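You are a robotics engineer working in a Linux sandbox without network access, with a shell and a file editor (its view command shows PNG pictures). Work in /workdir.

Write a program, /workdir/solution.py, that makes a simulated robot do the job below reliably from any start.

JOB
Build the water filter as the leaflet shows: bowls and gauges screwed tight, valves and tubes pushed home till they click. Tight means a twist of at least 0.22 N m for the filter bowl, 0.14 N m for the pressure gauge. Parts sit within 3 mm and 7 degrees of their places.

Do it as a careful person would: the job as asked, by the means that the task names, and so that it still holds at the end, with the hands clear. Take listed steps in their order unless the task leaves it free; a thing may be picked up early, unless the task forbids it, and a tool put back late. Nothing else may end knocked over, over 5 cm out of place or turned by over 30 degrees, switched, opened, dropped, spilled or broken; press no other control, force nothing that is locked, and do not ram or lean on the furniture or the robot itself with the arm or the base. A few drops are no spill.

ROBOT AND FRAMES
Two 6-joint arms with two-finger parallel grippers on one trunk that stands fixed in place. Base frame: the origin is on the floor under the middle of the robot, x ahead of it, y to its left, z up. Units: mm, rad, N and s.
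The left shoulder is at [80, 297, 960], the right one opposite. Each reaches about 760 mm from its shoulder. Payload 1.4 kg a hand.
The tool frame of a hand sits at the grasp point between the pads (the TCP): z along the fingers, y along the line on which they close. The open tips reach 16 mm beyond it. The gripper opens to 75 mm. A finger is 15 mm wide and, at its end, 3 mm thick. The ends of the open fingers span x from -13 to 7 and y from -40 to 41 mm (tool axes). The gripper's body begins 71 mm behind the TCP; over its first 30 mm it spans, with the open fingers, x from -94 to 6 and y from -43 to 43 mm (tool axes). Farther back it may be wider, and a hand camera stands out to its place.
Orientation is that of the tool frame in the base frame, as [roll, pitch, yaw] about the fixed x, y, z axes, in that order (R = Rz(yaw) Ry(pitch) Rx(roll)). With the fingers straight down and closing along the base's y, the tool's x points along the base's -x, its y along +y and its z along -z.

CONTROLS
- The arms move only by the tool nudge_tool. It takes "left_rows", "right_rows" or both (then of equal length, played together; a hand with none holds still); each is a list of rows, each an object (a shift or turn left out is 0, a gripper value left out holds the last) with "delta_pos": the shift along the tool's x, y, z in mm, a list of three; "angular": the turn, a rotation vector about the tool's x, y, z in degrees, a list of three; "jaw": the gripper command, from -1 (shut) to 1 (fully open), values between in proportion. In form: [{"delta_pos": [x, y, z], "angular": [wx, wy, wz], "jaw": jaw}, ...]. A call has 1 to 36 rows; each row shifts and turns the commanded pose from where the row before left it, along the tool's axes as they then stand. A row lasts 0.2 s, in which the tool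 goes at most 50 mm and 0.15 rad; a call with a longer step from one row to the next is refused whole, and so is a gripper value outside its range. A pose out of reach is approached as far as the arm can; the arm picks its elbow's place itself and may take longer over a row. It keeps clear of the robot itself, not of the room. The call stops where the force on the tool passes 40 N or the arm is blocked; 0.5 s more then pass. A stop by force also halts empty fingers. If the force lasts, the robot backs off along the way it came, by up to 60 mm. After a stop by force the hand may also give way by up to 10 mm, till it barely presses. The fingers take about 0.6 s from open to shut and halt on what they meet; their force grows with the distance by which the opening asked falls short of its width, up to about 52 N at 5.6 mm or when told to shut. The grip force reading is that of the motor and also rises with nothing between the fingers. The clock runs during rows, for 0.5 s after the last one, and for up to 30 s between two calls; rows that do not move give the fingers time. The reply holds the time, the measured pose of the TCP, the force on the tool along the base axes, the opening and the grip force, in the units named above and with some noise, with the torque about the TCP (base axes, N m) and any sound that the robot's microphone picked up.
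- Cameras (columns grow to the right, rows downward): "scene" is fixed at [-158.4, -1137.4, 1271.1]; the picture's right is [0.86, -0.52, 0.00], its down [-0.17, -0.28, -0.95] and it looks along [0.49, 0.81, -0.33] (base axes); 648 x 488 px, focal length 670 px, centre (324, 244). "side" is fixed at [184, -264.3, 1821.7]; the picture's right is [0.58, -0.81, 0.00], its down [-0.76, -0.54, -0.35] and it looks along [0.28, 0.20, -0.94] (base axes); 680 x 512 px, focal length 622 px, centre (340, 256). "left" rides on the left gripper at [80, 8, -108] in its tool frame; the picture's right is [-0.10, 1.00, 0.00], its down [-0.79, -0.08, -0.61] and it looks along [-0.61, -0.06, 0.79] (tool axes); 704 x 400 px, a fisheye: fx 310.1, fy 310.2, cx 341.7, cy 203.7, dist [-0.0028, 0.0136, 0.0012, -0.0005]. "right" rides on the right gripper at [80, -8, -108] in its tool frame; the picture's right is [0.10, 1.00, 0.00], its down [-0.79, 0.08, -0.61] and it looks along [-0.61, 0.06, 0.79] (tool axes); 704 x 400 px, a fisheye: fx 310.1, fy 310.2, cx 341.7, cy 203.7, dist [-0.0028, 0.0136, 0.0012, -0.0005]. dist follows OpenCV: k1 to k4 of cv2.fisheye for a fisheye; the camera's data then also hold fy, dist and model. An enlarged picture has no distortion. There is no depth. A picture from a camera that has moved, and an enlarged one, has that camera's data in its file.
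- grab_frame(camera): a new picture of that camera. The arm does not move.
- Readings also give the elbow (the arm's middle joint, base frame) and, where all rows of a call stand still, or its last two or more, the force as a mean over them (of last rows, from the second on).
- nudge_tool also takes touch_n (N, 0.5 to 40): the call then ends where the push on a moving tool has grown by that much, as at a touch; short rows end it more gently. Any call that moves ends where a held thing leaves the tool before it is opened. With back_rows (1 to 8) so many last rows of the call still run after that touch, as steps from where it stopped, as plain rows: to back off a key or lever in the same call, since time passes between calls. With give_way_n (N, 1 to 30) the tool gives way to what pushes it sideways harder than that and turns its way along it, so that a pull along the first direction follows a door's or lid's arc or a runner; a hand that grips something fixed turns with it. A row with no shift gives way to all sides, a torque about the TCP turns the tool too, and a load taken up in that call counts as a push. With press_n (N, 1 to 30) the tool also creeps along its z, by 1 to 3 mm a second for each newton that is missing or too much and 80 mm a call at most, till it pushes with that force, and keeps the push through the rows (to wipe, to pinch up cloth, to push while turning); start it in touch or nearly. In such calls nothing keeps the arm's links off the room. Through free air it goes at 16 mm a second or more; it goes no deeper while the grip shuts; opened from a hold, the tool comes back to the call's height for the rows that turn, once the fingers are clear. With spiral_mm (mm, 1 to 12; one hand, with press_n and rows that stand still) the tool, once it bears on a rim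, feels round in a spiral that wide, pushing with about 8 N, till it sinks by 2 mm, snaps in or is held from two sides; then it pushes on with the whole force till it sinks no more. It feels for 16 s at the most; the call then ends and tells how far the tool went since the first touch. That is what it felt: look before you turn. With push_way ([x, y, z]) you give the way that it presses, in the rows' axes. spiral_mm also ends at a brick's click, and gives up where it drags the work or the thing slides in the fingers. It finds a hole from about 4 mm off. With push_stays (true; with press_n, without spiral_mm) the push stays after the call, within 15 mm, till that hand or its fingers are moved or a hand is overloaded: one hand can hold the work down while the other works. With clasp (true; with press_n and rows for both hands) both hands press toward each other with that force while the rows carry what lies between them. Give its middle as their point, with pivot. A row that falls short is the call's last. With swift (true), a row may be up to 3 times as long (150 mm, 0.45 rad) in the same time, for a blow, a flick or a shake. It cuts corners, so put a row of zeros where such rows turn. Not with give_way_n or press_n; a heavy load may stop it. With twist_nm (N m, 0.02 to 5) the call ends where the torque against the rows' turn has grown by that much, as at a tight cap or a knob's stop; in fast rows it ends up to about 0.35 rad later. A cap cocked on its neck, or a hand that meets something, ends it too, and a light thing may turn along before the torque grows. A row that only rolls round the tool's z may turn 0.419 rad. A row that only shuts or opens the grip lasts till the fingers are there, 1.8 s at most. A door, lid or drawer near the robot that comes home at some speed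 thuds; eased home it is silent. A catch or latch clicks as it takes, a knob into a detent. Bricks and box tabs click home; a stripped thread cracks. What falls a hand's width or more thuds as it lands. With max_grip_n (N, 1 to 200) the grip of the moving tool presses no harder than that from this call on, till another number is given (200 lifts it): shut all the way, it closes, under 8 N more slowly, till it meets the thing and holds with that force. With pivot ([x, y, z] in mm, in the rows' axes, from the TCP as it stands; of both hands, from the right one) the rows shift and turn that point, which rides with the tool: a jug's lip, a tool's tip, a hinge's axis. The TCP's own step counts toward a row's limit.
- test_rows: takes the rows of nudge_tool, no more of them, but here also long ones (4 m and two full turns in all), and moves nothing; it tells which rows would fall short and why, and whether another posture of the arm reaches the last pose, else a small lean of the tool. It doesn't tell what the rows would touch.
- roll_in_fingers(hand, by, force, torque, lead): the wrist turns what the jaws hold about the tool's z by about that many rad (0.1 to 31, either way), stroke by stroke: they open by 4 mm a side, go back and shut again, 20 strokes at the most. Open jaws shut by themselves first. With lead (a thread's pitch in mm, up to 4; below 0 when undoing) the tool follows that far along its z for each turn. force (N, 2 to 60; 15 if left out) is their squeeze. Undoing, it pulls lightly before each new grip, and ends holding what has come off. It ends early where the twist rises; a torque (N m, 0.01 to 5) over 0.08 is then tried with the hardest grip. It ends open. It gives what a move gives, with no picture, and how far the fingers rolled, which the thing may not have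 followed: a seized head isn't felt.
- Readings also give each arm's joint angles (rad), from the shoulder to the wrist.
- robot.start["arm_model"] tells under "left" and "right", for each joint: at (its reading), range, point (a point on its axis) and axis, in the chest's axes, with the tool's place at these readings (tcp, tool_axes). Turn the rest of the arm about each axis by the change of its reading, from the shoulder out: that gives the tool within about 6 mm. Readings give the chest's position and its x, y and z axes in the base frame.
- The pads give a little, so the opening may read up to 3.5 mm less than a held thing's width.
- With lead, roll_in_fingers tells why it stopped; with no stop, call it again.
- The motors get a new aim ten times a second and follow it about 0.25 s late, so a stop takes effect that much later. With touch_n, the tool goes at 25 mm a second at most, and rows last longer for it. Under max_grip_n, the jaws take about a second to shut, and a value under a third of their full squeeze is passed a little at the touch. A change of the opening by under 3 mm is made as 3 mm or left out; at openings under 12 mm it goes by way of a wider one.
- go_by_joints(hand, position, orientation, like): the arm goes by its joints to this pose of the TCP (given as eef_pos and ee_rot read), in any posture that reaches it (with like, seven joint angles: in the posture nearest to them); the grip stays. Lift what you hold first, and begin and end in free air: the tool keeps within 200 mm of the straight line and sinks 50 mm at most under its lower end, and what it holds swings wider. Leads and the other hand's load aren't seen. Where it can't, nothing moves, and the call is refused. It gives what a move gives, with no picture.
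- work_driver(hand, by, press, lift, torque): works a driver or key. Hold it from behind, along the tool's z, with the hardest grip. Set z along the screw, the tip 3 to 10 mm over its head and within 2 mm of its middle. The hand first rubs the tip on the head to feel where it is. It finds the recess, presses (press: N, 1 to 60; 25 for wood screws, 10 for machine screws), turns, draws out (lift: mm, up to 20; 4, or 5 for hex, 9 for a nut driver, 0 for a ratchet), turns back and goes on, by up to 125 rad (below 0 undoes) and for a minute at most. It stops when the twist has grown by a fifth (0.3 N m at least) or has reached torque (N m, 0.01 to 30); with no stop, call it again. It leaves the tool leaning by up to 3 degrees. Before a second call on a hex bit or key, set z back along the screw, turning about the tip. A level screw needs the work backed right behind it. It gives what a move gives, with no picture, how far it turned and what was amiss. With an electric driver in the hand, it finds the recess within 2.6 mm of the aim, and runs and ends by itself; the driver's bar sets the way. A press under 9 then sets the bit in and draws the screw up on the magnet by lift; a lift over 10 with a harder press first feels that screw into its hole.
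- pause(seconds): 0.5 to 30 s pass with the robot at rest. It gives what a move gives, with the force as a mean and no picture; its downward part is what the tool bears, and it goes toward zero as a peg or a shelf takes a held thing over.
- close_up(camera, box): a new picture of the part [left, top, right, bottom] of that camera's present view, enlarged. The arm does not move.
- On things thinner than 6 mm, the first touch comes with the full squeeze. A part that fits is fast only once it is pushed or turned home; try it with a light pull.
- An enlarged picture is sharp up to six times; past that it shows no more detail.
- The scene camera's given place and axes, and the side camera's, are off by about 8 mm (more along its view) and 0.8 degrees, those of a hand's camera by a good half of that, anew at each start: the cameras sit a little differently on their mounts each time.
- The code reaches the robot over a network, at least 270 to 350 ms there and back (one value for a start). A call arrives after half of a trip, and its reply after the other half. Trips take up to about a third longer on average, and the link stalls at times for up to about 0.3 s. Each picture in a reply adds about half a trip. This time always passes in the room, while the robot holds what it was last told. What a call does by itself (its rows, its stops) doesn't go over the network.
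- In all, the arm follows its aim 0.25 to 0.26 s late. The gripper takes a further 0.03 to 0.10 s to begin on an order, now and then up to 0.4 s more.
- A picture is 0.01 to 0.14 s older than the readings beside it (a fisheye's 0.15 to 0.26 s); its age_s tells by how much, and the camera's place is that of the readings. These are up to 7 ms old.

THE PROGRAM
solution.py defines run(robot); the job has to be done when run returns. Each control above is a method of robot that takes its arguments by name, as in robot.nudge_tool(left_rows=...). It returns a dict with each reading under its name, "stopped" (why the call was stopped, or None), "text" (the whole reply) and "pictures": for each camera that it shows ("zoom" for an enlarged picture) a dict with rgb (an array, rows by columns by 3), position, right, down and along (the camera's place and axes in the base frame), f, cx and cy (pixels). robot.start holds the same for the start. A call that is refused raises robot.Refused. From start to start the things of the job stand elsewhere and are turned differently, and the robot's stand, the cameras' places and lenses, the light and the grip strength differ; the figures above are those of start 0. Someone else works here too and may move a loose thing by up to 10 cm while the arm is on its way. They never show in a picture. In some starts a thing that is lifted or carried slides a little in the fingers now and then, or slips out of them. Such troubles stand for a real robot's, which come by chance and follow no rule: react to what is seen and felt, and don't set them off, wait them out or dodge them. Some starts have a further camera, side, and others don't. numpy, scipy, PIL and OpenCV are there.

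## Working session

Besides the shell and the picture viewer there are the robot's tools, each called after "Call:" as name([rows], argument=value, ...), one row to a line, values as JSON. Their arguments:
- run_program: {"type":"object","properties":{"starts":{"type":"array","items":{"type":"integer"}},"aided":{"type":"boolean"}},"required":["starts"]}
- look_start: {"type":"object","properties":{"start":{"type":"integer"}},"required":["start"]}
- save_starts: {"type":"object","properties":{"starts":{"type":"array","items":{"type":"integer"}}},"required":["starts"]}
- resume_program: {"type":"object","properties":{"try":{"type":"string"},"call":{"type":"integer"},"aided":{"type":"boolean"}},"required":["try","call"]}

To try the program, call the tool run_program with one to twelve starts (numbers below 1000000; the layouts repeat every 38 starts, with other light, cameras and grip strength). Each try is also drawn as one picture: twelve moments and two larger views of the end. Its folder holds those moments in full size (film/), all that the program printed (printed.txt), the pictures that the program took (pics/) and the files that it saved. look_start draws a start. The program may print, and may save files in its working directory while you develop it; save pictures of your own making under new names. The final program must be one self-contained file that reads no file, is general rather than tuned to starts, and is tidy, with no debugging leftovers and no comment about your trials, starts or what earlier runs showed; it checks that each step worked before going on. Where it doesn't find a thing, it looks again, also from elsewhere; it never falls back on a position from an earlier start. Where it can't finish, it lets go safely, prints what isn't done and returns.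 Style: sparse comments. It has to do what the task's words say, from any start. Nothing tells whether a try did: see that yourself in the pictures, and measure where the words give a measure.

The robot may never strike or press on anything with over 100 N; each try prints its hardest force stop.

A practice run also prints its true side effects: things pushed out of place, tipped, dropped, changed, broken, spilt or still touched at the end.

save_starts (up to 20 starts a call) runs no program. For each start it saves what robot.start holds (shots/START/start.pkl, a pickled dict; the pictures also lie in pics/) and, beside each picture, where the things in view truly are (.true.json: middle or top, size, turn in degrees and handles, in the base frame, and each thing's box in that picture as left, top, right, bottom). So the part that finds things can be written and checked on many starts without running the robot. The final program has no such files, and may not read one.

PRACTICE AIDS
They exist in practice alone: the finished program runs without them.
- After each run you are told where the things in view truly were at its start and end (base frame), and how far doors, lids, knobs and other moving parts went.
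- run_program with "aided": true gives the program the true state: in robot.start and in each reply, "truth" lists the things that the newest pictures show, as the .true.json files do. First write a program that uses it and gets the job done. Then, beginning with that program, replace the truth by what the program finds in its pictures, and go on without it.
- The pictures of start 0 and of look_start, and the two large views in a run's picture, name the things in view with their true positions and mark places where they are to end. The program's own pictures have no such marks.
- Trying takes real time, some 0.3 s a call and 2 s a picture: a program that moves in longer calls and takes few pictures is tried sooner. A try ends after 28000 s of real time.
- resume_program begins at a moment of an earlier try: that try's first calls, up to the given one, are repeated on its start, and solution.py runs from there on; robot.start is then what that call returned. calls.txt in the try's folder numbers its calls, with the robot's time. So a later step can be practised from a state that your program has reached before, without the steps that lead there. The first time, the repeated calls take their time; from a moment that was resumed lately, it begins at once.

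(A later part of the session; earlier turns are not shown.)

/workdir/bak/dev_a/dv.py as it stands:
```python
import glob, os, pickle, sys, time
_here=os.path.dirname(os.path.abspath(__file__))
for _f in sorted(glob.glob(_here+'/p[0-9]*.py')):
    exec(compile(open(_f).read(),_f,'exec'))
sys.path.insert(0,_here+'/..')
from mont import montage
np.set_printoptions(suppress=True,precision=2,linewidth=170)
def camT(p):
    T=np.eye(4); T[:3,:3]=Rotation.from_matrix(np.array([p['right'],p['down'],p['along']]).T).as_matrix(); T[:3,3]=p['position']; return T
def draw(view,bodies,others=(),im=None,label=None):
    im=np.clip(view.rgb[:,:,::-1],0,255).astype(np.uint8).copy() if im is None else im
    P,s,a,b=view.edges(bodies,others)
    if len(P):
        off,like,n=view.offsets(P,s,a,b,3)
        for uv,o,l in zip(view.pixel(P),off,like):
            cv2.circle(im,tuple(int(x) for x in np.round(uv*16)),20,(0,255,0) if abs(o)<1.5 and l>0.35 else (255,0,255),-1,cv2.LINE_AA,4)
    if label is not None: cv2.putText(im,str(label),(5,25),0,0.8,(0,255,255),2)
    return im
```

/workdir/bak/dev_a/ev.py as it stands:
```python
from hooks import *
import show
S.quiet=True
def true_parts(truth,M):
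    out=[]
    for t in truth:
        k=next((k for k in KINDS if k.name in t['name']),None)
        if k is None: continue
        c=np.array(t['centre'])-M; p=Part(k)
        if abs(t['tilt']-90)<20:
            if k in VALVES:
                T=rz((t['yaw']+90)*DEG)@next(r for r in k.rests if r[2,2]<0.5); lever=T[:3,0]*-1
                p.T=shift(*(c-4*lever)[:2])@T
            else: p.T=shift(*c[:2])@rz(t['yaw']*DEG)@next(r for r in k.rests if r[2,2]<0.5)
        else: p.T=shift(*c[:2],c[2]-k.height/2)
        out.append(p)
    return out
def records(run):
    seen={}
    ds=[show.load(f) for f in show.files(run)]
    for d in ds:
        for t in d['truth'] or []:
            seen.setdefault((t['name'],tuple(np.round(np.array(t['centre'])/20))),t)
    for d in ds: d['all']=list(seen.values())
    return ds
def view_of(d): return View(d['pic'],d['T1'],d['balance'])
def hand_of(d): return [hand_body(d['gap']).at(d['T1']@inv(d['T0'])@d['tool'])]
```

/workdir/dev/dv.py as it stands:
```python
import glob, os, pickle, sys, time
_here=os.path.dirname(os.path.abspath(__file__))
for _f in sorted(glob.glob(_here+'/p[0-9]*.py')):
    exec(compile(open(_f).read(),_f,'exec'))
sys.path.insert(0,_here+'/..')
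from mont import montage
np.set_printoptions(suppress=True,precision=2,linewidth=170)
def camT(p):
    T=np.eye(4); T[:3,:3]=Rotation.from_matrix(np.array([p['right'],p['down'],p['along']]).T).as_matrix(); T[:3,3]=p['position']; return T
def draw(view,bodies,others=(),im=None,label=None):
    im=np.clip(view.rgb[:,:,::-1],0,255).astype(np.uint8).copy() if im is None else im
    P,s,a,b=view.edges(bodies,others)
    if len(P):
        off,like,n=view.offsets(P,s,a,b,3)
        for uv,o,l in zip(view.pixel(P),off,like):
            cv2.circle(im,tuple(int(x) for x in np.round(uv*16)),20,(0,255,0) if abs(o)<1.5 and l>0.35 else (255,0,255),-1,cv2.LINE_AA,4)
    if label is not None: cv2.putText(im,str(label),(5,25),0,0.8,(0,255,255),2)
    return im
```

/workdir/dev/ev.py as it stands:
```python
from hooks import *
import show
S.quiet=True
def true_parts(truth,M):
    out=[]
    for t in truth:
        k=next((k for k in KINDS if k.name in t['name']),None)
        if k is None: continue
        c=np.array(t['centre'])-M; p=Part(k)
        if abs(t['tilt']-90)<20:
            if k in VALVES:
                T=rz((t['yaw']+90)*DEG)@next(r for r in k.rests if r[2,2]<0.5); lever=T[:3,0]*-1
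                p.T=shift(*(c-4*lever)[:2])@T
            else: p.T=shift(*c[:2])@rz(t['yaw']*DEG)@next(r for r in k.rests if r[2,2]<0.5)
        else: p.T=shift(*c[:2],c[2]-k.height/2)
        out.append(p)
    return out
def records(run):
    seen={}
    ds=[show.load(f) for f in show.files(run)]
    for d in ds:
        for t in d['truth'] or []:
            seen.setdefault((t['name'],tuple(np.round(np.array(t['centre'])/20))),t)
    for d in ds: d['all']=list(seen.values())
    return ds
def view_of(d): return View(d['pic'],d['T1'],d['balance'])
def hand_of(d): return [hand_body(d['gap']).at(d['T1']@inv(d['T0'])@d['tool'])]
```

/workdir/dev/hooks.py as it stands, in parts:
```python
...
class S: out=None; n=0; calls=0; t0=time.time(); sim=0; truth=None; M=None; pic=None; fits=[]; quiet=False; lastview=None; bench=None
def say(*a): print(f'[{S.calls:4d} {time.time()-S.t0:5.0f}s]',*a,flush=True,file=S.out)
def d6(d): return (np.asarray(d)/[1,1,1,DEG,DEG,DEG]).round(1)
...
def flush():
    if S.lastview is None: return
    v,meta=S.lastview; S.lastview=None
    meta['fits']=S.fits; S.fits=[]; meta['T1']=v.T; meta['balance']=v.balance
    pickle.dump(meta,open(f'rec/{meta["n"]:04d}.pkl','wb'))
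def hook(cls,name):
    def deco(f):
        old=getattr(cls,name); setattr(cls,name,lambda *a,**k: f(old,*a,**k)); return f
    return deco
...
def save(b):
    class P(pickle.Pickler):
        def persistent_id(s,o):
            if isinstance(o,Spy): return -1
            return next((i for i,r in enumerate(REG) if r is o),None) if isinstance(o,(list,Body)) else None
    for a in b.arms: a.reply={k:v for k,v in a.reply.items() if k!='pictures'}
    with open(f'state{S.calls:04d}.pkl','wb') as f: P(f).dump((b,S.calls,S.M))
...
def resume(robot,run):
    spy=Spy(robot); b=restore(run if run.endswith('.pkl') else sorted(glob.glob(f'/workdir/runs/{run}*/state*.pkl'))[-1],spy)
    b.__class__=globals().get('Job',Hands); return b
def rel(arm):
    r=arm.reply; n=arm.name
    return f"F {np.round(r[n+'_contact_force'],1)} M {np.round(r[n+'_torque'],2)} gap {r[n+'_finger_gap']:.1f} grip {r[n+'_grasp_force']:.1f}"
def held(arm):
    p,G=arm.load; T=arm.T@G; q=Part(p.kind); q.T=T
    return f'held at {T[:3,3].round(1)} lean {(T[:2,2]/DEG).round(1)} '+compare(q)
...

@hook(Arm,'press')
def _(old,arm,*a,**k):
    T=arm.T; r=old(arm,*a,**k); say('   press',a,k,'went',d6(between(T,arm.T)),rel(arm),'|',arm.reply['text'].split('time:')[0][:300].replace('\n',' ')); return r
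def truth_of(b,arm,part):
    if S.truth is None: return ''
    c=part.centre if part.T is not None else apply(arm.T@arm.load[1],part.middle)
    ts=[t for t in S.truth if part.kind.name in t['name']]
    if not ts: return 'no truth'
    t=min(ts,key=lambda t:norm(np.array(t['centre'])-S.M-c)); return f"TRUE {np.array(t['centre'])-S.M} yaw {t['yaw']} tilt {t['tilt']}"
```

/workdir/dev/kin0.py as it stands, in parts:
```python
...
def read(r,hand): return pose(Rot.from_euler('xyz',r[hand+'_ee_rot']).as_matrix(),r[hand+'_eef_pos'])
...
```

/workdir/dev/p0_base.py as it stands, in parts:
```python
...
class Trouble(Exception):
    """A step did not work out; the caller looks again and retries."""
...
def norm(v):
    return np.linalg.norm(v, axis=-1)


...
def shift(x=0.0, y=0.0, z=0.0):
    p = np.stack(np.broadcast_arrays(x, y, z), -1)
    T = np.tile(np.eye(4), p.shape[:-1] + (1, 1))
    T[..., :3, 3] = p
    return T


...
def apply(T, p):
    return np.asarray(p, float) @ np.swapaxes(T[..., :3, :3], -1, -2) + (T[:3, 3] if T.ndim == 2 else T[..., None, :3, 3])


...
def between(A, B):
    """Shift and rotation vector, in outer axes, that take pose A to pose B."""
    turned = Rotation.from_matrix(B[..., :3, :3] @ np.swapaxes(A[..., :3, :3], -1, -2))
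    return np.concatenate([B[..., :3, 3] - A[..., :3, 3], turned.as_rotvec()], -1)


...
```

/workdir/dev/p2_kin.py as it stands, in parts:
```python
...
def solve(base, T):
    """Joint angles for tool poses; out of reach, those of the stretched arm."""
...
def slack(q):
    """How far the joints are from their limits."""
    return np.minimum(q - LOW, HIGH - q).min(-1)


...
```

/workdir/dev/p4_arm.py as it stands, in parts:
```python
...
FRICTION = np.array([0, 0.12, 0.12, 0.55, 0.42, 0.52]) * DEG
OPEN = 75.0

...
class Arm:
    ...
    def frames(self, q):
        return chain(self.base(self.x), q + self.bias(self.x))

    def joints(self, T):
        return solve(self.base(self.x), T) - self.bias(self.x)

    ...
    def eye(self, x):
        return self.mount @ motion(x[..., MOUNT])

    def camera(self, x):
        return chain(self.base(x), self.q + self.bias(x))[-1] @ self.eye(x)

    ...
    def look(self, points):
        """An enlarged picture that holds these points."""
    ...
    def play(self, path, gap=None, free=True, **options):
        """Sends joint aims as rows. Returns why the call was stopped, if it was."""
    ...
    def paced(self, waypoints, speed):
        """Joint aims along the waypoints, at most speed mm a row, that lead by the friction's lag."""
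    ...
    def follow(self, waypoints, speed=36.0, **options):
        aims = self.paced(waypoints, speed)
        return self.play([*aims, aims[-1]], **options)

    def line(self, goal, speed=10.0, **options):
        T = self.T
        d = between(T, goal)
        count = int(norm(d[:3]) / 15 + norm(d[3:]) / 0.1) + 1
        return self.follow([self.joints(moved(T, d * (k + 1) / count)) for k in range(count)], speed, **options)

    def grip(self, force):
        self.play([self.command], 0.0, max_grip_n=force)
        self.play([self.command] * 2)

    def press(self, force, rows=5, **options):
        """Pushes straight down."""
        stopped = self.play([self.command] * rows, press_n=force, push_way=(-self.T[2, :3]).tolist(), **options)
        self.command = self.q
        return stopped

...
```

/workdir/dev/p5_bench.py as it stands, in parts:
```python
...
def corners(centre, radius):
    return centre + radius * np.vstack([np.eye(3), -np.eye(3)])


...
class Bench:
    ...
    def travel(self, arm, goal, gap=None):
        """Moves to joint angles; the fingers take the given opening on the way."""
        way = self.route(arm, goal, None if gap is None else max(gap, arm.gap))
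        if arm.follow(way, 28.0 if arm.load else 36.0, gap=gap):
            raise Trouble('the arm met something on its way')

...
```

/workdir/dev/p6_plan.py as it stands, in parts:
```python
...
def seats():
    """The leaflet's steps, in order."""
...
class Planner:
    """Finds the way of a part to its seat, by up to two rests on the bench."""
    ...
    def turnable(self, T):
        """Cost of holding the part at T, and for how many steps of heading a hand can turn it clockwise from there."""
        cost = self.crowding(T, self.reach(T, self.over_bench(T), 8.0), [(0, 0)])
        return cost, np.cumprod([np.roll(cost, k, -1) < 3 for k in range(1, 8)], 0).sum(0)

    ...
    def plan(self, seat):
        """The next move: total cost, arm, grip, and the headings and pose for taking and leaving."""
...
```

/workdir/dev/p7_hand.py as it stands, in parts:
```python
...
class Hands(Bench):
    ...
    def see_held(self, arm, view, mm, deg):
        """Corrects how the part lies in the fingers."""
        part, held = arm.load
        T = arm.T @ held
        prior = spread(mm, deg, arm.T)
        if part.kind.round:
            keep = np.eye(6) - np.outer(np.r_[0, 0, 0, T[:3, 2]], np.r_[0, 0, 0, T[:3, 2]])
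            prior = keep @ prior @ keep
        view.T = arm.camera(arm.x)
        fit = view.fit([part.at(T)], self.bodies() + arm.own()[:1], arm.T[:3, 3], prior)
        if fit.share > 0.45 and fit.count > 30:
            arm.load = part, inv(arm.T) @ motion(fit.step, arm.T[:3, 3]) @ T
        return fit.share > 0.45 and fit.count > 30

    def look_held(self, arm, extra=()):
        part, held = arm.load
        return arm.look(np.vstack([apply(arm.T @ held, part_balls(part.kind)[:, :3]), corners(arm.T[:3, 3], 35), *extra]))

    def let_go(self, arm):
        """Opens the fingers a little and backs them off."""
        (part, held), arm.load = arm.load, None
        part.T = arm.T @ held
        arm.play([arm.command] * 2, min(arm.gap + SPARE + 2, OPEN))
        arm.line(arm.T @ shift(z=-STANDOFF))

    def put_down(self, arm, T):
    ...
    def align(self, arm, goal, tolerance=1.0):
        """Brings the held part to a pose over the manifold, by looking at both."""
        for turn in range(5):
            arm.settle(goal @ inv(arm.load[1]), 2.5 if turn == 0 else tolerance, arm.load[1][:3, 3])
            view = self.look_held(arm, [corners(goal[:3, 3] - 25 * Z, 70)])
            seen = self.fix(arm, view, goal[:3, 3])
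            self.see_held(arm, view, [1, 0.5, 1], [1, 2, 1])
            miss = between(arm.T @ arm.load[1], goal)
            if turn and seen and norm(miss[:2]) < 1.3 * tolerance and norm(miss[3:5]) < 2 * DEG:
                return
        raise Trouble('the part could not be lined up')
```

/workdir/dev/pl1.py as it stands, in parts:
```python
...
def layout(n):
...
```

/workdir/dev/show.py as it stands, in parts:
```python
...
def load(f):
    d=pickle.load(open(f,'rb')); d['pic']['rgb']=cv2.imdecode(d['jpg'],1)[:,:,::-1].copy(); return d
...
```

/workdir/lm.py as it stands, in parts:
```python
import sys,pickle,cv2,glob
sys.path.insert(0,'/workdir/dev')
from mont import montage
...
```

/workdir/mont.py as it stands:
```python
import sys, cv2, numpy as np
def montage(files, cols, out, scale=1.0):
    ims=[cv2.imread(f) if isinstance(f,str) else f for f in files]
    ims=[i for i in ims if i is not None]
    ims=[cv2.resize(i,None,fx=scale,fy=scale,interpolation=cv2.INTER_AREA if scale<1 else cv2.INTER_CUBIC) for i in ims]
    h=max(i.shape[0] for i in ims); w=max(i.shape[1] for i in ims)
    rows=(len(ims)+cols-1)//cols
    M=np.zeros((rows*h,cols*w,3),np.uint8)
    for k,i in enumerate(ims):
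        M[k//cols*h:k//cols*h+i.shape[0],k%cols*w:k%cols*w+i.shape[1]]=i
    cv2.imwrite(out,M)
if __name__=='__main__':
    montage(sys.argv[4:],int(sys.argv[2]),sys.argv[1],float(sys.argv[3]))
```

View /tmp/m.png

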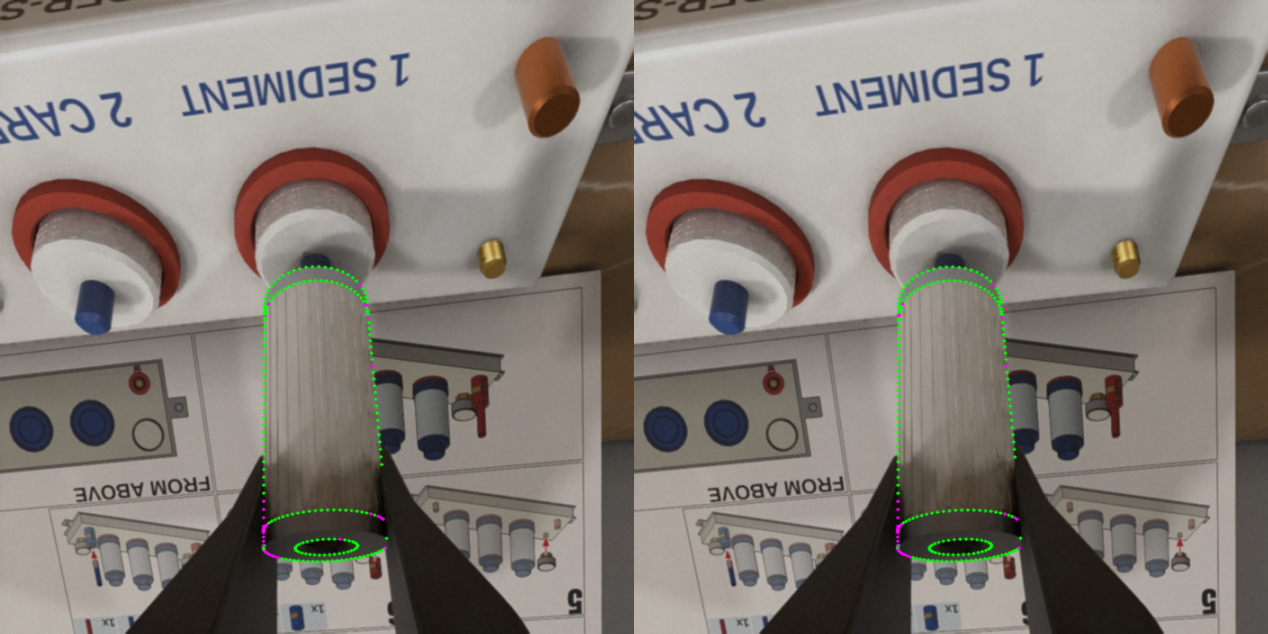

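```bash
cd /workdir/dev
python3 - <<'E'
def sub(f,a,b,n=1):
    s=open(f).read(); assert s.count(a)>=1,(f,a); open(f,'w').write(s.replace(a,b) if n==0 else s.replace(a,b,n))
s=open('p4_arm.py').read()
i=s.index("    def press(self, force"); 
s=s[:i]+'''    def rates(self, q, point):
        """How a point (tool frame) moves and the tool turns with each joint."""
        T = self.frames(q + 1e-4 * np.eye(7, 6, -1))[-1] @ shift(*point)
        return between(T[0], T[1:]) / 1e-4

    def lead(self, q, point, force, twist=0.0):
        """How far the aims must lead the soft joints to bear down on the point and twist clockwise (N m) about it."""
        return -self.rates(q, point)[:, [2, 5]] @ [force, 1000 * twist] / STIFFNESS

    def creep(self, point, goal, speed=3.0, **options):
        """Takes a point of the tool to a place nearby with the three big joints, which make small steps best."""
        J, q = self.rates(self.q, point)[:3, :3], self.q
        for _ in range(2):
            q = q + np.r_[np.linalg.solve(J @ J.T + 200 * np.eye(3), J @ (goal - apply(self.frames(q)[-1], point))), 0, 0, 0]
        return self.follow([q], speed, **options)

    def settle(self, goal, tolerance=1.0, point=(0, 0, 0), tries=5):
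        """Corrects until that point of the tool is within the tolerance sideways and twice that in height."""
        tip = shift(*point)
        for _ in range(tries):
            d = between(self.T @ tip, goal @ tip)
            if norm(d[:3] * [1, 1, 0.5]) < tolerance and norm(d[3:]) < 1.2 * DEG * tolerance:
                return
            if norm(d[:3]) > 5 or norm(d[3:]) > 0.8 * DEG * tolerance:
                stopped = self.line(goal)
            else:
                J = self.rates(self.q, point)[:3, :3]
                stopped = self.play([self.command + np.r_[np.linalg.solve(J @ J.T + 400 * np.eye(3), 0.65 * J @ d[:3]), 0, 0, 0]] * 2)
            if stopped:
                raise Trouble('the hand met something')


'''
open('p4_arm.py','w').write(s)
sub('p4_arm.py',"OPEN = 75.0","STIFFNESS = np.array([330, 250, 250, 10, 10, 10]) * 1000.0\nOPEN = 75.0")
sub('p7_hand.py',"        view.T = arm.camera(arm.x)\n        fit = view.fit([part.at(T)]","        view.T, view.contrast = arm.camera(arm.x), 0.01\n        fit = view.fit([part.at(T)]")
s=open('hooks.py').read()
i=s.index("@hook(Arm,'press')"); j=s.index("def truth_of")
open('hooks.py','w').write(s[:i]+s[j:]+'''
def old_state(b):
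    for a in b.arms: a.x[2]+=1.0
    for p in b.parts:
        if p.T is not None: p.T=shift(z=1.0)@p.T
''')
E
cat > ../solution.py <<'E'
import sys
sys.path.insert(0,'/workdir/dev')
from hooks import *
def run(robot):
    b=resume(robot,'/workdir/runs/018_start38/state0184.pkl'); old_state(b); S.quiet=True; b.floor=0
    try:
        seat=seats()[8]; seat.twist=0
        part=min((p for p in b.parts if p.kind is BOWL),key=lambda p:norm(p.centre-[-130,-330,0]))
        for i in range(3):
            c,arm,g,take,put,rest=Planner(b,part).plan(seat); say('plan',c,arm.name,part.kind.levels[g],part.kind.tilts[g]/DEG,take,put,None if rest is None else rest[:3,3])
            b.take(arm,part,g,take); b.see_held(arm,b.look_held(arm),[1.5,1,1.5],[1.2,2.5,1.2])
            spin=rz(HEADINGS[put]-HEADINGS[take])
            if rest is None: break
            b.put_down(arm,rest@spin); say('put',rel(arm)); save(b)
        goal=seat.T@spin
        b.travel(arm,arm.joints(shift(z=seat.lift)@goal@inv(arm.load[1])))
        b.align(arm,shift(z=seat.lift)@goal,2.0); save(b)
        b.align(arm,shift(z=seat.entry+7)@goal,1.5); save(b)
        tip=arm.load[1][:3,3]
        for z in range(3,-16,-3):
            arm.creep(tip,goal[:3,3]+Z*(seat.entry+z),free=False)
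            b.look_held(arm); say(z,held(arm),rel(arm),truth_of(b,arm,part))
        save(b)
    finally: flush()
E
```

```text
(no output)
```

Call:
resume_program(try="018_start38", call=184, aided=true)

```text
start 38: the program crashed; ended at 332 s after 29 calls; force stops 0; side effects: sink bowl2 is still touched; picture: runs/021_start38/film.png
truly, at the start (base frame, mm): bowl gasket middle [415.0, 73.0, 755.0], turned -90.0 degrees; sediment cartridge middle [530.0, 405.0, 782.0], turned 81.0 degrees; bowl gasket middle [415.0, -15.0, 755.0], turned -90.0 degrees; carbon cartridge middle [364.0, 328.0, 782.0], turned 160.0 degrees; bowl gasket middle [415.0, -103.0, 755.0], turned -90.0 degrees; polishing cartridge middle [474.0, 238.0, 782.0], turned -152.0 degrees; filter bowl middle [761.0, -331.0, 767.0], turned 51.0 degrees; filter bowl middle [372.0, -457.0, 767.0], turned 25.0 degrees; filter bowl middle [429.0, -338.0, 767.0], turned -175.0 degrees; pressure gauge middle [401.0, 182.0, 757.0], turned 7.0 degrees; inlet valve middle [576.0, 281.0, 751.0], turned -152.0 degrees; inlet tube middle [492.0, -380.0, 781.0], turned -90.0 degrees; pressure gauge middle [632.0, 356.0, 757.0], turned 103.0 degrees; outlet valve middle [481.0, -471.0, 751.0], turned 135.0 degrees; outlet tube middle [548.0, -380.0, 781.0], turned -90.0 degrees
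truly, at the end (base frame, mm): bowl gasket middle [573.0, 64.0, 773.0], turned -43.0 degrees; sediment cartridge middle [530.0, 405.0, 782.0], turned 81.0 degrees; bowl gasket middle [573.0, -15.0, 773.0], turned -137.0 degrees; carbon cartridge middle [364.0, 328.0, 782.0], turned 160.0 degrees; bowl gasket middle [573.0, -95.0, 773.0], turned -154.0 degrees; polishing cartridge middle [474.0, 238.0, 782.0], turned -152.0 degrees; filter bowl middle [761.0, -331.0, 767.0], turned 51.0 degrees; filter bowl middle [372.0, -457.0, 767.0], turned 25.0 degrees; filter bowl middle [573.0, -95.0, 862.0], turned -75.0 degrees; pressure gauge middle [401.0, 182.0, 757.0], turned 7.0 degrees; inlet valve middle [576.0, 281.0, 751.0], turned -152.0 degrees; inlet tube middle [492.0, -380.0, 781.0], turned -90.0 degrees; pressure gauge middle [632.0, 356.0, 757.0], turned 103.0 degrees; outlet valve middle [481.0, -471.0, 751.0], turned 135.0 degrees; outlet tube middle [548.0, -380.0, 781.0], turned -90.0 degrees; leaflet middle [738.0, -8.0, 873.0], turned -89.0 degrees
Traceback (most recent call last):
  File "solution.py", line 18, in run
    b.align(arm,shift(z=seat.entry+7)@goal,1.5); save(b)
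    ~~~~~~~^^^^^^^^^^^^^^^^^^^^^^^^^^^^^^^^^^^^
  File "/workdir/dev/p7_hand.py", line 83, in align
    raise Trouble('the part could not be lined up')
dv.Trouble: the part could not be lined up
```

```bash
cd /workdir/dev; cut -c1-220 ../runs/021_start38/log.txt; ls ../runs/021_start38/rec ../runs/021_start38/*.pkl
```

```text
[ 184     1s] plan 3.2065289089696805 right 64.0 -45.0 11 18 None
[ 184     1s]    route 3 0.1s
[ 186     5s]    see bowl True (array([-136.6, -323. ,   28.3]), 'err [-1.5 -0.1  1.3] yaw -175/-175.0 tilt 90.3/91')
[ 188     7s]    see bowl True (array([-136.7, -323.1,   28.5]), 'err [-1.6 -0.2  1.5] yaw -175/-175.0 tilt 90.4/91')
[ 194    13s]    grip F [-1.4 -0.4  3.3] M [-0.01  0.14  0.06] gap 50.1 grip 51.8
[ 196    16s]    see_held True held at [ -75.7 -316.5   54.4] lean [-57.   -5.8] err [-1.9  0.   0.8] yaw -174/-175.0 tilt 88.7/91
[ 199    24s]    see_held True held at [  6.2 -82.3 141.2] lean [0.9 1.7] err [ 2.3  1.6 -0.3] yaw 61/-75.0 tilt 1.9/2
[ 206    32s]    see_held True held at [  6.7 -79.  145.9] lean [-0.1 -0.3] err [ 1.6  0.6 -0.6] yaw -107/-75.0 tilt 0.3/0
[ 209    37s]    see_held True held at [  8.2 -79.6  56.9] lean [ 0.5 -0.3] err [ 0.8  0.  -1.6] yaw -33/-75.0 tilt 0.6/1
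[ 210    39s]    see_held True held at [  8.2 -79.7  57. ] lean [ 0.5 -0.3] err [ 0.8  0.  -1.6] yaw -31/-75.0 tilt 0.6/1
[ 211    41s]    see_held True held at [  8.4 -79.6  57.1] lean [ 0.5 -0.3] err [ 0.9  0.  -1.4] yaw -33/-75.0 tilt 0.5/1
[ 212    42s]    see_held True held at [  8.3 -79.6  57. ] lean [ 0.5 -0.3] err [ 0.9  0.  -1.5] yaw -33/-75.0 tilt 0.5/1
[ 213    44s]    see_held True held at [  8.3 -79.6  57. ] lean [ 0.5 -0.3] err [ 0.8  0.  -1.5] yaw -34/-75.0 tilt 0.6/1
../runs/021_start38/state0206.pkl

../runs/021_start38/rec:
0186.pkl
0188.pkl
0196.pkl
0199.pkl
0206.pkl
0209.pkl
0210.pkl
0211.pkl
0212.pkl
0213.pkl
```

```bash
cd /workdir/dev; python3 show.py 021 2 0.8 196 206 210 210r
```

```text
(no output)
```

View /tmp/m.png

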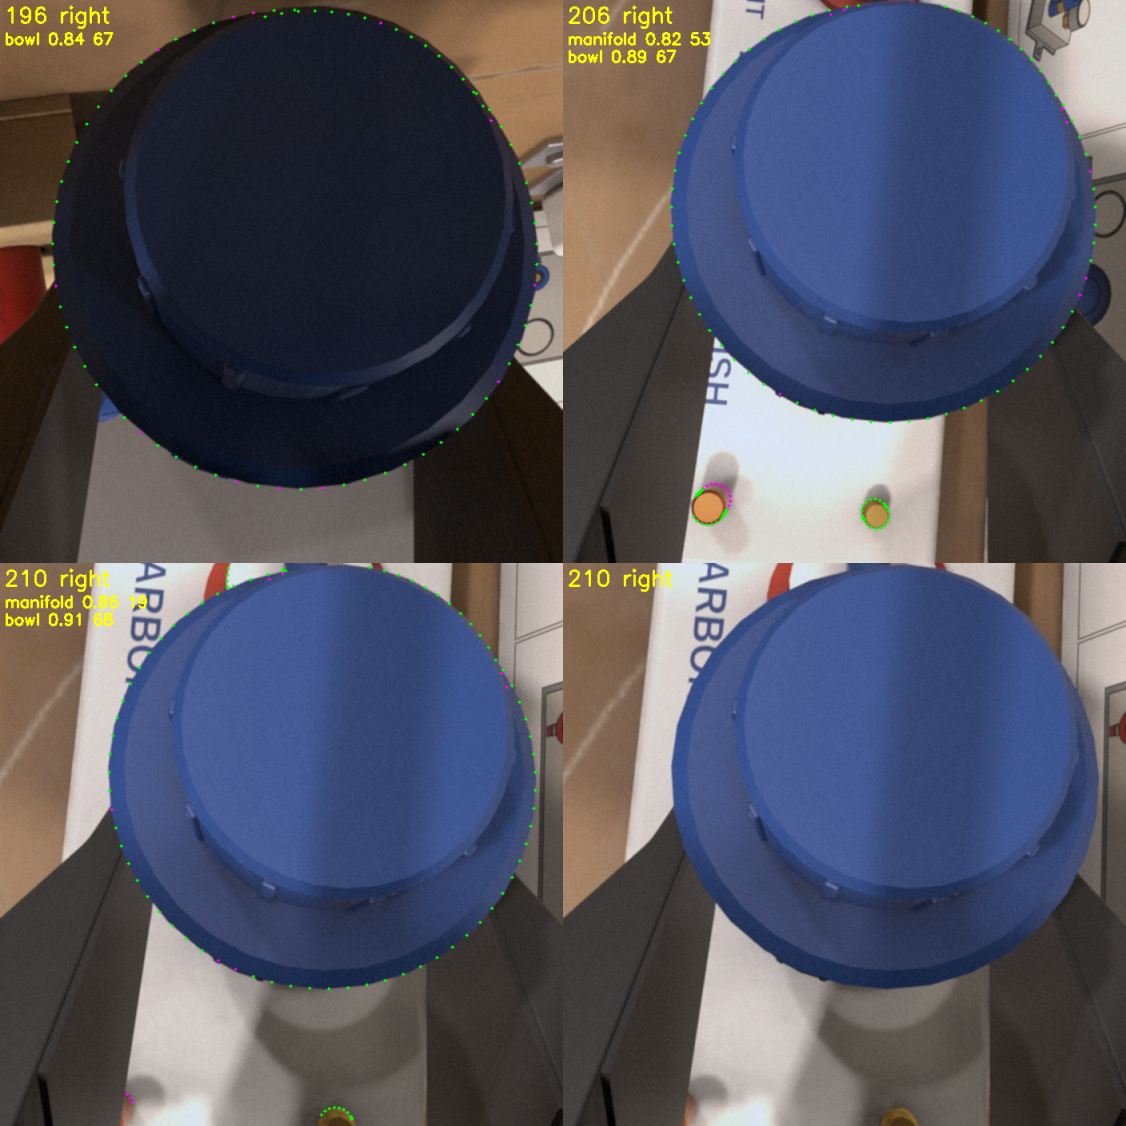

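```bash
cd /workdir/dev
python3 - <<'E'
def sub(f,a,b,n=1):
    s=open(f).read(); assert s.count(a)>=1,(f,a); open(f,'w').write(s.replace(a,b) if n==0 else s.replace(a,b,n))
sub('p7_hand.py',"[corners(goal[:3, 3] - 25 * Z, 70)]","[[(0, goal[1, 3] + y, DECK) for y in (-120, 120)], corners(goal[:3, 3] - 25 * Z, 70)]")
sub('p7_hand.py',"if turn and seen and norm(miss[:2])","if turn and norm(miss[:2])")
E
cat > ../solution.py <<'E'
import sys
sys.path.insert(0,'/workdir/dev')
from hooks import *
def run(robot):
    b=resume(robot,'/workdir/runs/021_start38/state0206.pkl'); S.quiet=True; arm=b.arms[1]; part=arm.load[0]
    try:
        seat=seats()[8]; T=arm.T@arm.load[1]
        goal=seat.T@rz(np.arctan2(T[1,0],T[0,0]))
        b.align(arm,shift(z=seat.entry+7)@goal,1.5); save(b)
        tip=arm.load[1][:3,3]
        for z in range(3,-16,-3):
            arm.creep(tip,goal[:3,3]+Z*(seat.entry+z),free=False)
            b.look_held(arm); say(z,held(arm),rel(arm),truth_of(b,arm,part))
        save(b)
        T0=arm.T; c=seat.T[:3,3]
        for a in range(-15,-91,-15):
            G=shift(*c)@rz(a*DEG)@shift(*-c)@T0; G[2,3]=arm.T[2,3]-1
            q=arm.joints(G)
            if slack(q)<0.05: break
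            aims=arm.paced([q],10); aims=[x+arm.lead(x,tip,4) for x in aims]
            arm.play([*aims,aims[-1]],free=False)
            b.look_held(arm); say(a,held(arm),rel(arm),truth_of(b,arm,part))
        save(b); say(S.truth)
    finally: flush()
E
```

```text
(no output)
```

Call:
resume_program(try="021_start38", call=206, aided=true)

```text
start 38: the program ran to its end; ended at 351 s after 25 calls; force stops 0; side effects: sink bowl2 is still touched; picture: runs/022_start38/film.png
truly, at the start (base frame, mm): bowl gasket middle [415.0, 73.0, 755.0], turned -90.0 degrees; sediment cartridge middle [530.0, 405.0, 782.0], turned 81.0 degrees; bowl gasket middle [415.0, -15.0, 755.0], turned -90.0 degrees; carbon cartridge middle [364.0, 328.0, 782.0], turned 160.0 degrees; bowl gasket middle [415.0, -103.0, 755.0], turned -90.0 degrees; polishing cartridge middle [474.0, 238.0, 782.0], turned -152.0 degrees; filter bowl middle [761.0, -331.0, 767.0], turned 51.0 degrees; filter bowl middle [372.0, -457.0, 767.0], turned 25.0 degrees; filter bowl middle [429.0, -338.0, 767.0], turned -175.0 degrees; pressure gauge middle [401.0, 182.0, 757.0], turned 7.0 degrees; inlet valve middle [576.0, 281.0, 751.0], turned -152.0 degrees; inlet tube middle [492.0, -380.0, 781.0], turned -90.0 degrees; pressure gauge middle [632.0, 356.0, 757.0], turned 103.0 degrees; outlet valve middle [481.0, -471.0, 751.0], turned 135.0 degrees; outlet tube middle [548.0, -380.0, 781.0], turned -90.0 degrees
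truly, at the end (base frame, mm): bowl gasket middle [573.0, 64.0, 773.0], turned -43.0 degrees; sediment cartridge middle [530.0, 405.0, 782.0], turned 81.0 degrees; bowl gasket middle [573.0, -15.0, 773.0], turned -137.0 degrees; carbon cartridge middle [364.0, 328.0, 782.0], turned 160.0 degrees; bowl gasket middle [573.0, -95.0, 773.0], turned -154.0 degrees; polishing cartridge middle [474.0, 238.0, 782.0], turned -152.0 degrees; filter bowl middle [761.0, -331.0, 767.0], turned 51.0 degrees; filter bowl middle [372.0, -457.0, 767.0], turned 25.0 degrees; filter bowl middle [573.0, -95.0, 848.0], turned -75.0 degrees; pressure gauge middle [401.0, 182.0, 757.0], turned 7.0 degrees; inlet valve middle [576.0, 281.0, 751.0], turned -152.0 degrees; inlet tube middle [492.0, -380.0, 781.0], turned -90.0 degrees; pressure gauge middle [632.0, 356.0, 757.0], turned 103.0 degrees; outlet valve middle [481.0, -471.0, 751.0], turned 135.0 degrees; outlet tube middle [548.0, -380.0, 781.0], turned -90.0 degrees; leaflet middle [738.0, -8.0, 873.0], turned -89.0 degrees
```

```bash
cd /workdir/dev; cut -c1-1200 ../runs/022_start38/log.txt
```

```text
[ 209    33s]    see_held True held at [  9.4 -79.2  59.8] lean [ 0.1 -0.4] err [ 0.6  0.5 -0.7] yaw -70/-75.0 tilt 0.4/0
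[ 212    38s]    see_held True held at [  8.5 -79.6  56.1] lean [ 0.2 -0.3] err [ 0.7  0.1 -0.4] yaw -61/-75.0 tilt 0.4/0
[ 214    42s] 3 held at [  9.6 -79.3  55.8] lean [ 0.1 -0.4] err [ 0.7  0.3 -0.7] yaw -79/-75.0 tilt 0.4/0 F [-5.3 -0.1  0.6] M [ 0.01 -0.02  0.  ] gap 50.1 grip 52.4 TRUE [  9. -80. 120.] yaw -75.0 tilt 0
[ 217    46s] 0 held at [ 10.3 -79.1  51.7] lean [ 0.4 -0.4] err [ 0.7  0.5 -0.8] yaw -41/-75.0 tilt 0.5/1 F [-0.1  0.   1.1] M [-0.01 -0.02  0.04] gap 50.1 grip 52.0 TRUE [ 10. -80. 116.] yaw -75.0 tilt 1
[ 220    52s] -3 held at [  9.9 -78.4  46.8] lean [ 0.6 -0.4] err [ 0.6  1.1 -0.7] yaw -35/-75.0 tilt 0.8/1 F [-9.2 -0.2  0.5] M [ 0.01 -0.02  0.01] gap 50.1 grip 52.0 TRUE [ 10. -80. 111.] yaw -75.0 tilt 1
[ 223    57s] -6 held at [  8.2 -77.7  44.3] lean [ 0.3 -0.8] err [ 0.5  1.5 -0.2] yaw -68/-75.0 tilt 0.8/0 F [ 6.3 -1.3  2.6] M [-0.63 -0.16  0.07] gap 50.2 grip 51.8 TRUE [  8. -80. 108.] yaw -75.0 tilt 0
[ 225    61s] -9 held at [  7.7 -77.3  43.3] lean [ 0.3 -1. ] err [ 0.1  1.6 -1.2] yaw -72/-75.0 tilt 1.0/0 F [-9.2 -1.1  3.1] M [-0.34 -0.13 -0.06] gap 50.1 grip 51.7 TRUE [  8. -80. 108.] yaw -75.0 tilt 0
[ 228    67s] -12 held at [  7.7 -77.8  42.7] lean [ 0.3 -1.1] err [ 0.1  1.  -1.8] yaw -72/-75.0 tilt 1.1/0 F [-5.7 -0.6  5.3] M [-0.62  0.03 -0.03] gap 50.1 grip 52.4 TRUE [  8. -80. 108.] yaw -75.0 tilt 0
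[ 231    73s] -15 held at [  8.1 -77.2  43.2] lean [ 0.4 -1.8] err [ 0.5  0.9 -1.4] yaw -77/-75.0 tilt 1.8/0 F [-8.9 -1.4  7.6] M [-0.68 -0.15 -0.11] gap 50.1 grip 52.0 TRUE [  8. -80. 108.] yaw -75.0 tilt 0
[ 231    73s] [{'name': 'bowl gasket', 'centre': [573.0, 64.0, 773.0], 'size': [56.0, 56.0, 6.0], 'yaw': -43.0, 'tilt': 0, 'foot_top_z': [770.0, 776.0]}, {'name': 'sediment cartridge', 'centre': [530.0, 405.0, 782.0], 'size': [35.0, 35.0, 85.0], 'yaw': 81.0, 'tilt': 0, 'foot_top_z': [740.0, 825.0]}, {'name': 'bowl gasket', 'centre': [573.0, -15.0, 773.0], 'size': [56.0, 56.0, 6.0], 'yaw': -137.0, 'tilt': 0, 'foot_top_z': [770.0, 776.0]}, {'name': 'carbon cartridge', 'centre': [364.0, 328.0, 782.0], 'size': [35.0, 35.0, 85.0], 'yaw': 160.0, 'tilt': 0, 'foot_top_z': [740.0, 825.0]}, {'name': 'bowl gasket', 'centre': [573.0, -95.0, 773.0], 'size': [56.0, 56.0, 6.0], 'yaw': -154.0, 'tilt': 0, 'foot_top_z': [770.0, 776.0]}, {'name': 'polishing cartridge', 'centre': [474.0, 238.0, 782.0], 'size': [35.0, 35.0, 85.0], 'yaw': -152.0, 'tilt': 0, 'foot_top_z': [740.0, 825.0]}, {'name': 'filter bowl', 'centre': [761.0, -331.0, 767.0], 'size': [56.0, 56.0, 127.0], 'yaw': 51.0, 'tilt': 91, 'foot_top_z': [738.0, 796.0]}, {'name': 'filter bowl', 'centre': [372.0, -457.0, 767.0], 'size': [56.0, 56.0, 127.0], 'yaw': 25.0, 'tilt': 91, 'foot_top_z': [738.0, 796.0]}, {'name': 'filter bowl', 'centre': [
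```

```bash
cd /workdir/dev; ls ../runs/022_start38/*.pkl
cat > pl4.py <<'E'
from pl1 import *
for n in map(int,sys.argv[1:]):
    b=layout(n); print('layout',n,b.M)
    ss=seats()
    for seat in ss[:11]:
        p=next(p for p in b.parts if p.kind is seat.kind and not p.fitted); p.T=seat.T; p.fitted=True
        if seat.twist:
            t=time.time(); cost,steps=Planner(b,p).turnable(shift(z=4)@seat.T); steps=steps*(cost<3); out=[]
            for side in (0,1):
                o=np.argsort(-steps[side].max(1),kind='stable')[:4]
                out+=[f'{"LR"[side]} h{p.kind.levels[g]:.0f} t{p.kind.tilts[g]/DEG:.0f} {steps[side,g].argmax()*15}:{steps[side,g].max()}' for g in o if steps[side,g].max()]
            print(' ',seat.kind.name,seat.T[1,3],out,f'{time.time()-t:.1f}')
E
OMP_NUM_THREADS=1 python3 pl4.py 0 1 2 3 2>&1 | cut -c1-230
```

```text
../runs/022_start38/state0212.pkl
../runs/022_start38/state0231.pkl
layout 0 [565. -15. 740.]
  bowl 80.0 ['L h120 t40 30:7', 'L h120 t50 30:7', 'L h120 t60 15:7', 'L h120 t70 15:7', 'R h120 t50 75:5', 'R h120 t60 60:5', 'R h120 t70 60:5', 'R h120 t80 60:5'] 0.1
  bowl 0.0 ['L h120 t60 15:7', 'L h120 t70 15:7', 'L h120 t50 15:6', 'L h120 t40 0:4', 'R h120 t60 75:7', 'R h120 t70 75:7', 'R h120 t80 75:7', 'R h88 t60 90:7'] 0.0
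  bowl -80.0 ['L h120 t70 15:5', 'L h120 t60 0:4', 'L h120 t50 345:3', 'L h120 t80 15:3', 'R h120 t40 75:7', 'R h120 t50 75:7', 'R h120 t60 60:7', 'R h120 t70 60:7'] 0.0
  gauge 148.0 ['L h25 t50 330:3', 'L h25 t55 330:3', 'L h25 t60 345:3', 'L h25 t65 345:3'] 0.0
  gauge -148.0 ['R h25 t60 75:4', 'R h25 t65 75:4', 'R h25 t50 75:3', 'R h25 t55 75:3'] 0.0
layout 1 [565.  85. 740.]
  bowl 80.0 ['L h120 t40 30:7', 'L h120 t50 30:7', 'L h120 t60 30:7', 'L h120 t70 30:7', 'R h120 t80 60:4', 'R h120 t90 60:4', 'R h120 t70 60:3', 'R h88 t60 60:3'] 0.0
  bowl 0.0 ['L h120 t40 30:7', 'L h120 t50 30:7', 'L h120 t60 15:7', 'L h120 t70 15:7', 'R h120 t70 90:7', 'R h120 t80 90:7', 'R h88 t70 75:6', 'R h120 t60 75:5'] 0.0
  bowl -80.0 ['L h120 t60 30:6', 'L h120 t70 30:6', 'L h120 t50 15:5', 'L h120 t40 0:4', 'R h120 t60 90:7', 'R h120 t70 75:7', 'R h120 t80 75:7', 'R h120 t90 75:7'] 0.0
  gauge 148.0 ['L h25 t50 330:3', 'L h25 t60 345:3', 'L h25 t65 345:3', 'L h25 t45 315:2'] 0.0
  gauge -148.0 ['R h25 t60 90:5', 'R h25 t65 90:5', 'R h25 t55 90:4', 'R h25 t50 75:3'] 0.0
layout 2 [515.  35. 740.]
  bowl 80.0 ['L h120 t20 30:7', 'L h120 t30 15:7', 'L h120 t40 15:7', 'L h120 t50 15:7', 'R h120 t50 75:5', 'R h120 t70 60:5', 'R h120 t80 60:5', 'R h120 t90 60:5'] 0.0
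  bowl 0.0 ['L h120 t40 15:7', 'L h120 t50 15:7', 'L h120 t60 15:7', 'L h120 t70 15:7', 'R h120 t50 90:7', 'R h120 t60 90:7', 'R h120 t70 75:7', 'R h120 t80 75:7'] 0.0
  bowl -80.0 ['L h120 t40 0:5', 'L h120 t50 15:5', 'L h120 t60 15:5', 'L h120 t70 15:5', 'R h120 t30 75:7', 'R h120 t40 75:7', 'R h120 t50 75:7', 'R h120 t60 75:7'] 0.0
  gauge 148.0 ['L h25 t50 330:4', 'L h25 t45 315:3', 'L h25 t55 330:3', 'L h25 t60 345:3'] 0.0
  gauge -148.0 ['R h25 t60 90:5', 'R h25 t65 90:5', 'R h25 t50 90:4', 'R h25 t55 90:4'] 0.0
layout 3 [515. -15. 740.]
  bowl 80.0 ['L h120 t30 15:7', 'L h120 t40 15:7', 'L h120 t50 15:7', 'L h120 t60 15:7', 'R h120 t50 90:7', 'R h120 t40 75:5', 'R h120 t60 60:5', 'R h120 t70 60:5'] 0.0
  bowl 0.0 ['L h120 t40 15:7', 'L h120 t50 15:7', 'L h120 t60 15:7', 'L h120 t70 15:7', 'R h120 t40 75:7', 'R h120 t50 75:7', 'R h120 t60 75:7', 'R h120 t70 75:7'] 0.1
  bowl -80.0 ['L h120 t60 15:5', 'L h120 t70 15:5', 'L h120 t50 0:4', 'L h120 t40 345:3', 'R h120 t30 75:7', 'R h120 t40 60:7', 'R h120 t50 60:7', 'R h120 t60 60:7'] 0.1
  gauge 148.0 ['L h25 t60 345:5', 'L h25 t65 345:5', 'L h25 t50 330:4', 'L h25 t55 330:4'] 0.0
  gauge -148.0 ['R h25 t50 90:4', 'R h25 t55 90:4', 'R h25 t60 90:4', 'R h25 t65 90:4'] 0.0
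```

```bash
cd /workdir/dev
cat > ../solution.py <<'E'
import sys
sys.path.insert(0,'/workdir/dev')
from hooks import *
def tq(arm,c):
    r=arm.reply; n=arm.name; m=np.array(r[n+'_torque'])+np.cross(arm.T[:3,3]-c,r[n+'_contact_force'])/1000
    w=np.linalg.solve(arm.rates(arm.q,apply(inv(arm.T),c)),STIFFNESS*(arm.command-arm.q))
    return f'Mz {m[2]:.2f} own {-w[5]/1000:.2f} Fz {-w[2]:.1f}'
def tr():
    t=[t for t in S.truth if t['name']=='filter bowl' and t['tilt']<30]; return [(x['foot_top_z'][0]-740,x['yaw'],x['tilt']) for x in t]
def run(robot):
    b=resume(robot,'/workdir/runs/022_start38/state0231.pkl'); S.quiet=True; arm=b.arms[1]; part=arm.load[0]
    try:
        seat=seats()[8]; arm.play([arm.q]*2); b.let_go(arm); part.T=shift(*NECKS[2],44.5); part.fitted=False
        g=int(np.flatnonzero((BOWL.levels>120)&(abs(BOWL.tilts-50*DEG)<0.01))[0]); grasp=BOWL.grasps[g,5]
        b.travel(arm,arm.joints(part.T@grasp@shift(z=-48)),50)
        v=arm.look(np.vstack([corners(part.centre,90),[(0,-200,30),(0,40,30)]])); say('fix',b.fix(arm,v,part.centre),tr())
        arm.settle(part.T@grasp@shift(z=-14),1.5); arm.settle(part.T@grasp,1.0); z=44.5; c=np.r_[NECKS[2],160]; tip=np.array([0,0,8.])
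        for k in range(14):
            arm.grip(200); save(b); h0=arm.T
            way=[arm.joints(shift(*NECKS[2],z-a/360*3)@rz(-a*DEG)@grasp) for a in np.linspace(0,100,8)[1:]]
            aims=arm.paced(way,20); aims=[x+arm.lead(x,tip,3) for x in aims]
            stop=arm.play([*aims,aims[-1]],free=False,twist_nm=0.3)
            d=d6(between(h0,arm.T)); note=tq(arm,c)+' '+rel(arm)
            v=arm.look(corners(part.centre,90)); say(k,len(aims),d,note,tr())
            z=tr()[0][0]
            if stop: save(b); break
            arm.play([arm.q]*3,50)
            arm.follow([arm.joints(shift(*NECKS[2],z)@rz(-a*DEG)@grasp) for a in np.linspace(100,0,8)[1:]],30)
            say('   back',d6(between(arm.T,shift(*NECKS[2],z)@grasp)))
    finally: flush()
E
```

```text
(no output)
```

Call:
resume_program(try="022_start38", call=231, aided=true)

```text
start 38: the program ran to its end; ended at 529 s after 75 calls; force stops 0; side effects: sink bowl2 is still touched; picture: runs/023_start38/film.png
truly, at the start (base frame, mm): bowl gasket middle [415.0, 73.0, 755.0], turned -90.0 degrees; sediment cartridge middle [530.0, 405.0, 782.0], turned 81.0 degrees; bowl gasket middle [415.0, -15.0, 755.0], turned -90.0 degrees; carbon cartridge middle [364.0, 328.0, 782.0], turned 160.0 degrees; bowl gasket middle [415.0, -103.0, 755.0], turned -90.0 degrees; polishing cartridge middle [474.0, 238.0, 782.0], turned -152.0 degrees; filter bowl middle [761.0, -331.0, 767.0], turned 51.0 degrees; filter bowl middle [372.0, -457.0, 767.0], turned 25.0 degrees; filter bowl middle [429.0, -338.0, 767.0], turned -175.0 degrees; pressure gauge middle [401.0, 182.0, 757.0], turned 7.0 degrees; inlet valve middle [576.0, 281.0, 751.0], turned -152.0 degrees; inlet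 tube middle [492.0, -380.0, 781.0], turned -90.0 degrees; pressure gauge middle [632.0, 356.0, 757.0], turned 103.0 degrees; outlet valve middle [481.0, -471.0, 751.0], turned 135.0 degrees; outlet tube middle [548.0, -380.0, 781.0], turned -90.0 degrees
truly, at the end (base frame, mm): bowl gasket middle [573.0, 64.0, 773.0], turned -43.0 degrees; sediment cartridge middle [530.0, 405.0, 782.0], turned 81.0 degrees; bowl gasket middle [573.0, -15.0, 773.0], turned -137.0 degrees; carbon cartridge middle [364.0, 328.0, 782.0], turned 160.0 degrees; bowl gasket middle [573.0, -95.0, 773.0], turned -154.0 degrees; polishing cartridge middle [474.0, 238.0, 782.0], turned -152.0 degrees; filter bowl middle [761.0, -331.0, 767.0], turned 51.0 degrees; filter bowl middle [372.0, -457.0, 767.0], turned 25.0 degrees; filter bowl middle [573.0, -95.0, 847.0], turned 85.0 degrees; pressure gauge middle [401.0, 182.0, 757.0], turned 7.0 degrees; inlet valve middle [576.0, 281.0, 751.0], turned -152.0 degrees; inlet tube middle [492.0, -380.0, 781.0], turned -90.0 degrees; pressure gauge middle [632.0, 356.0, 757.0], turned 103.0 degrees; outlet valve middle [481.0, -471.0, 751.0], turned 135.0 degrees; outlet tube middle [548.0, -380.0, 781.0], turned -90.0 degrees; leaflet middle [738.0, -8.0, 873.0], turned -89.0 degrees
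```

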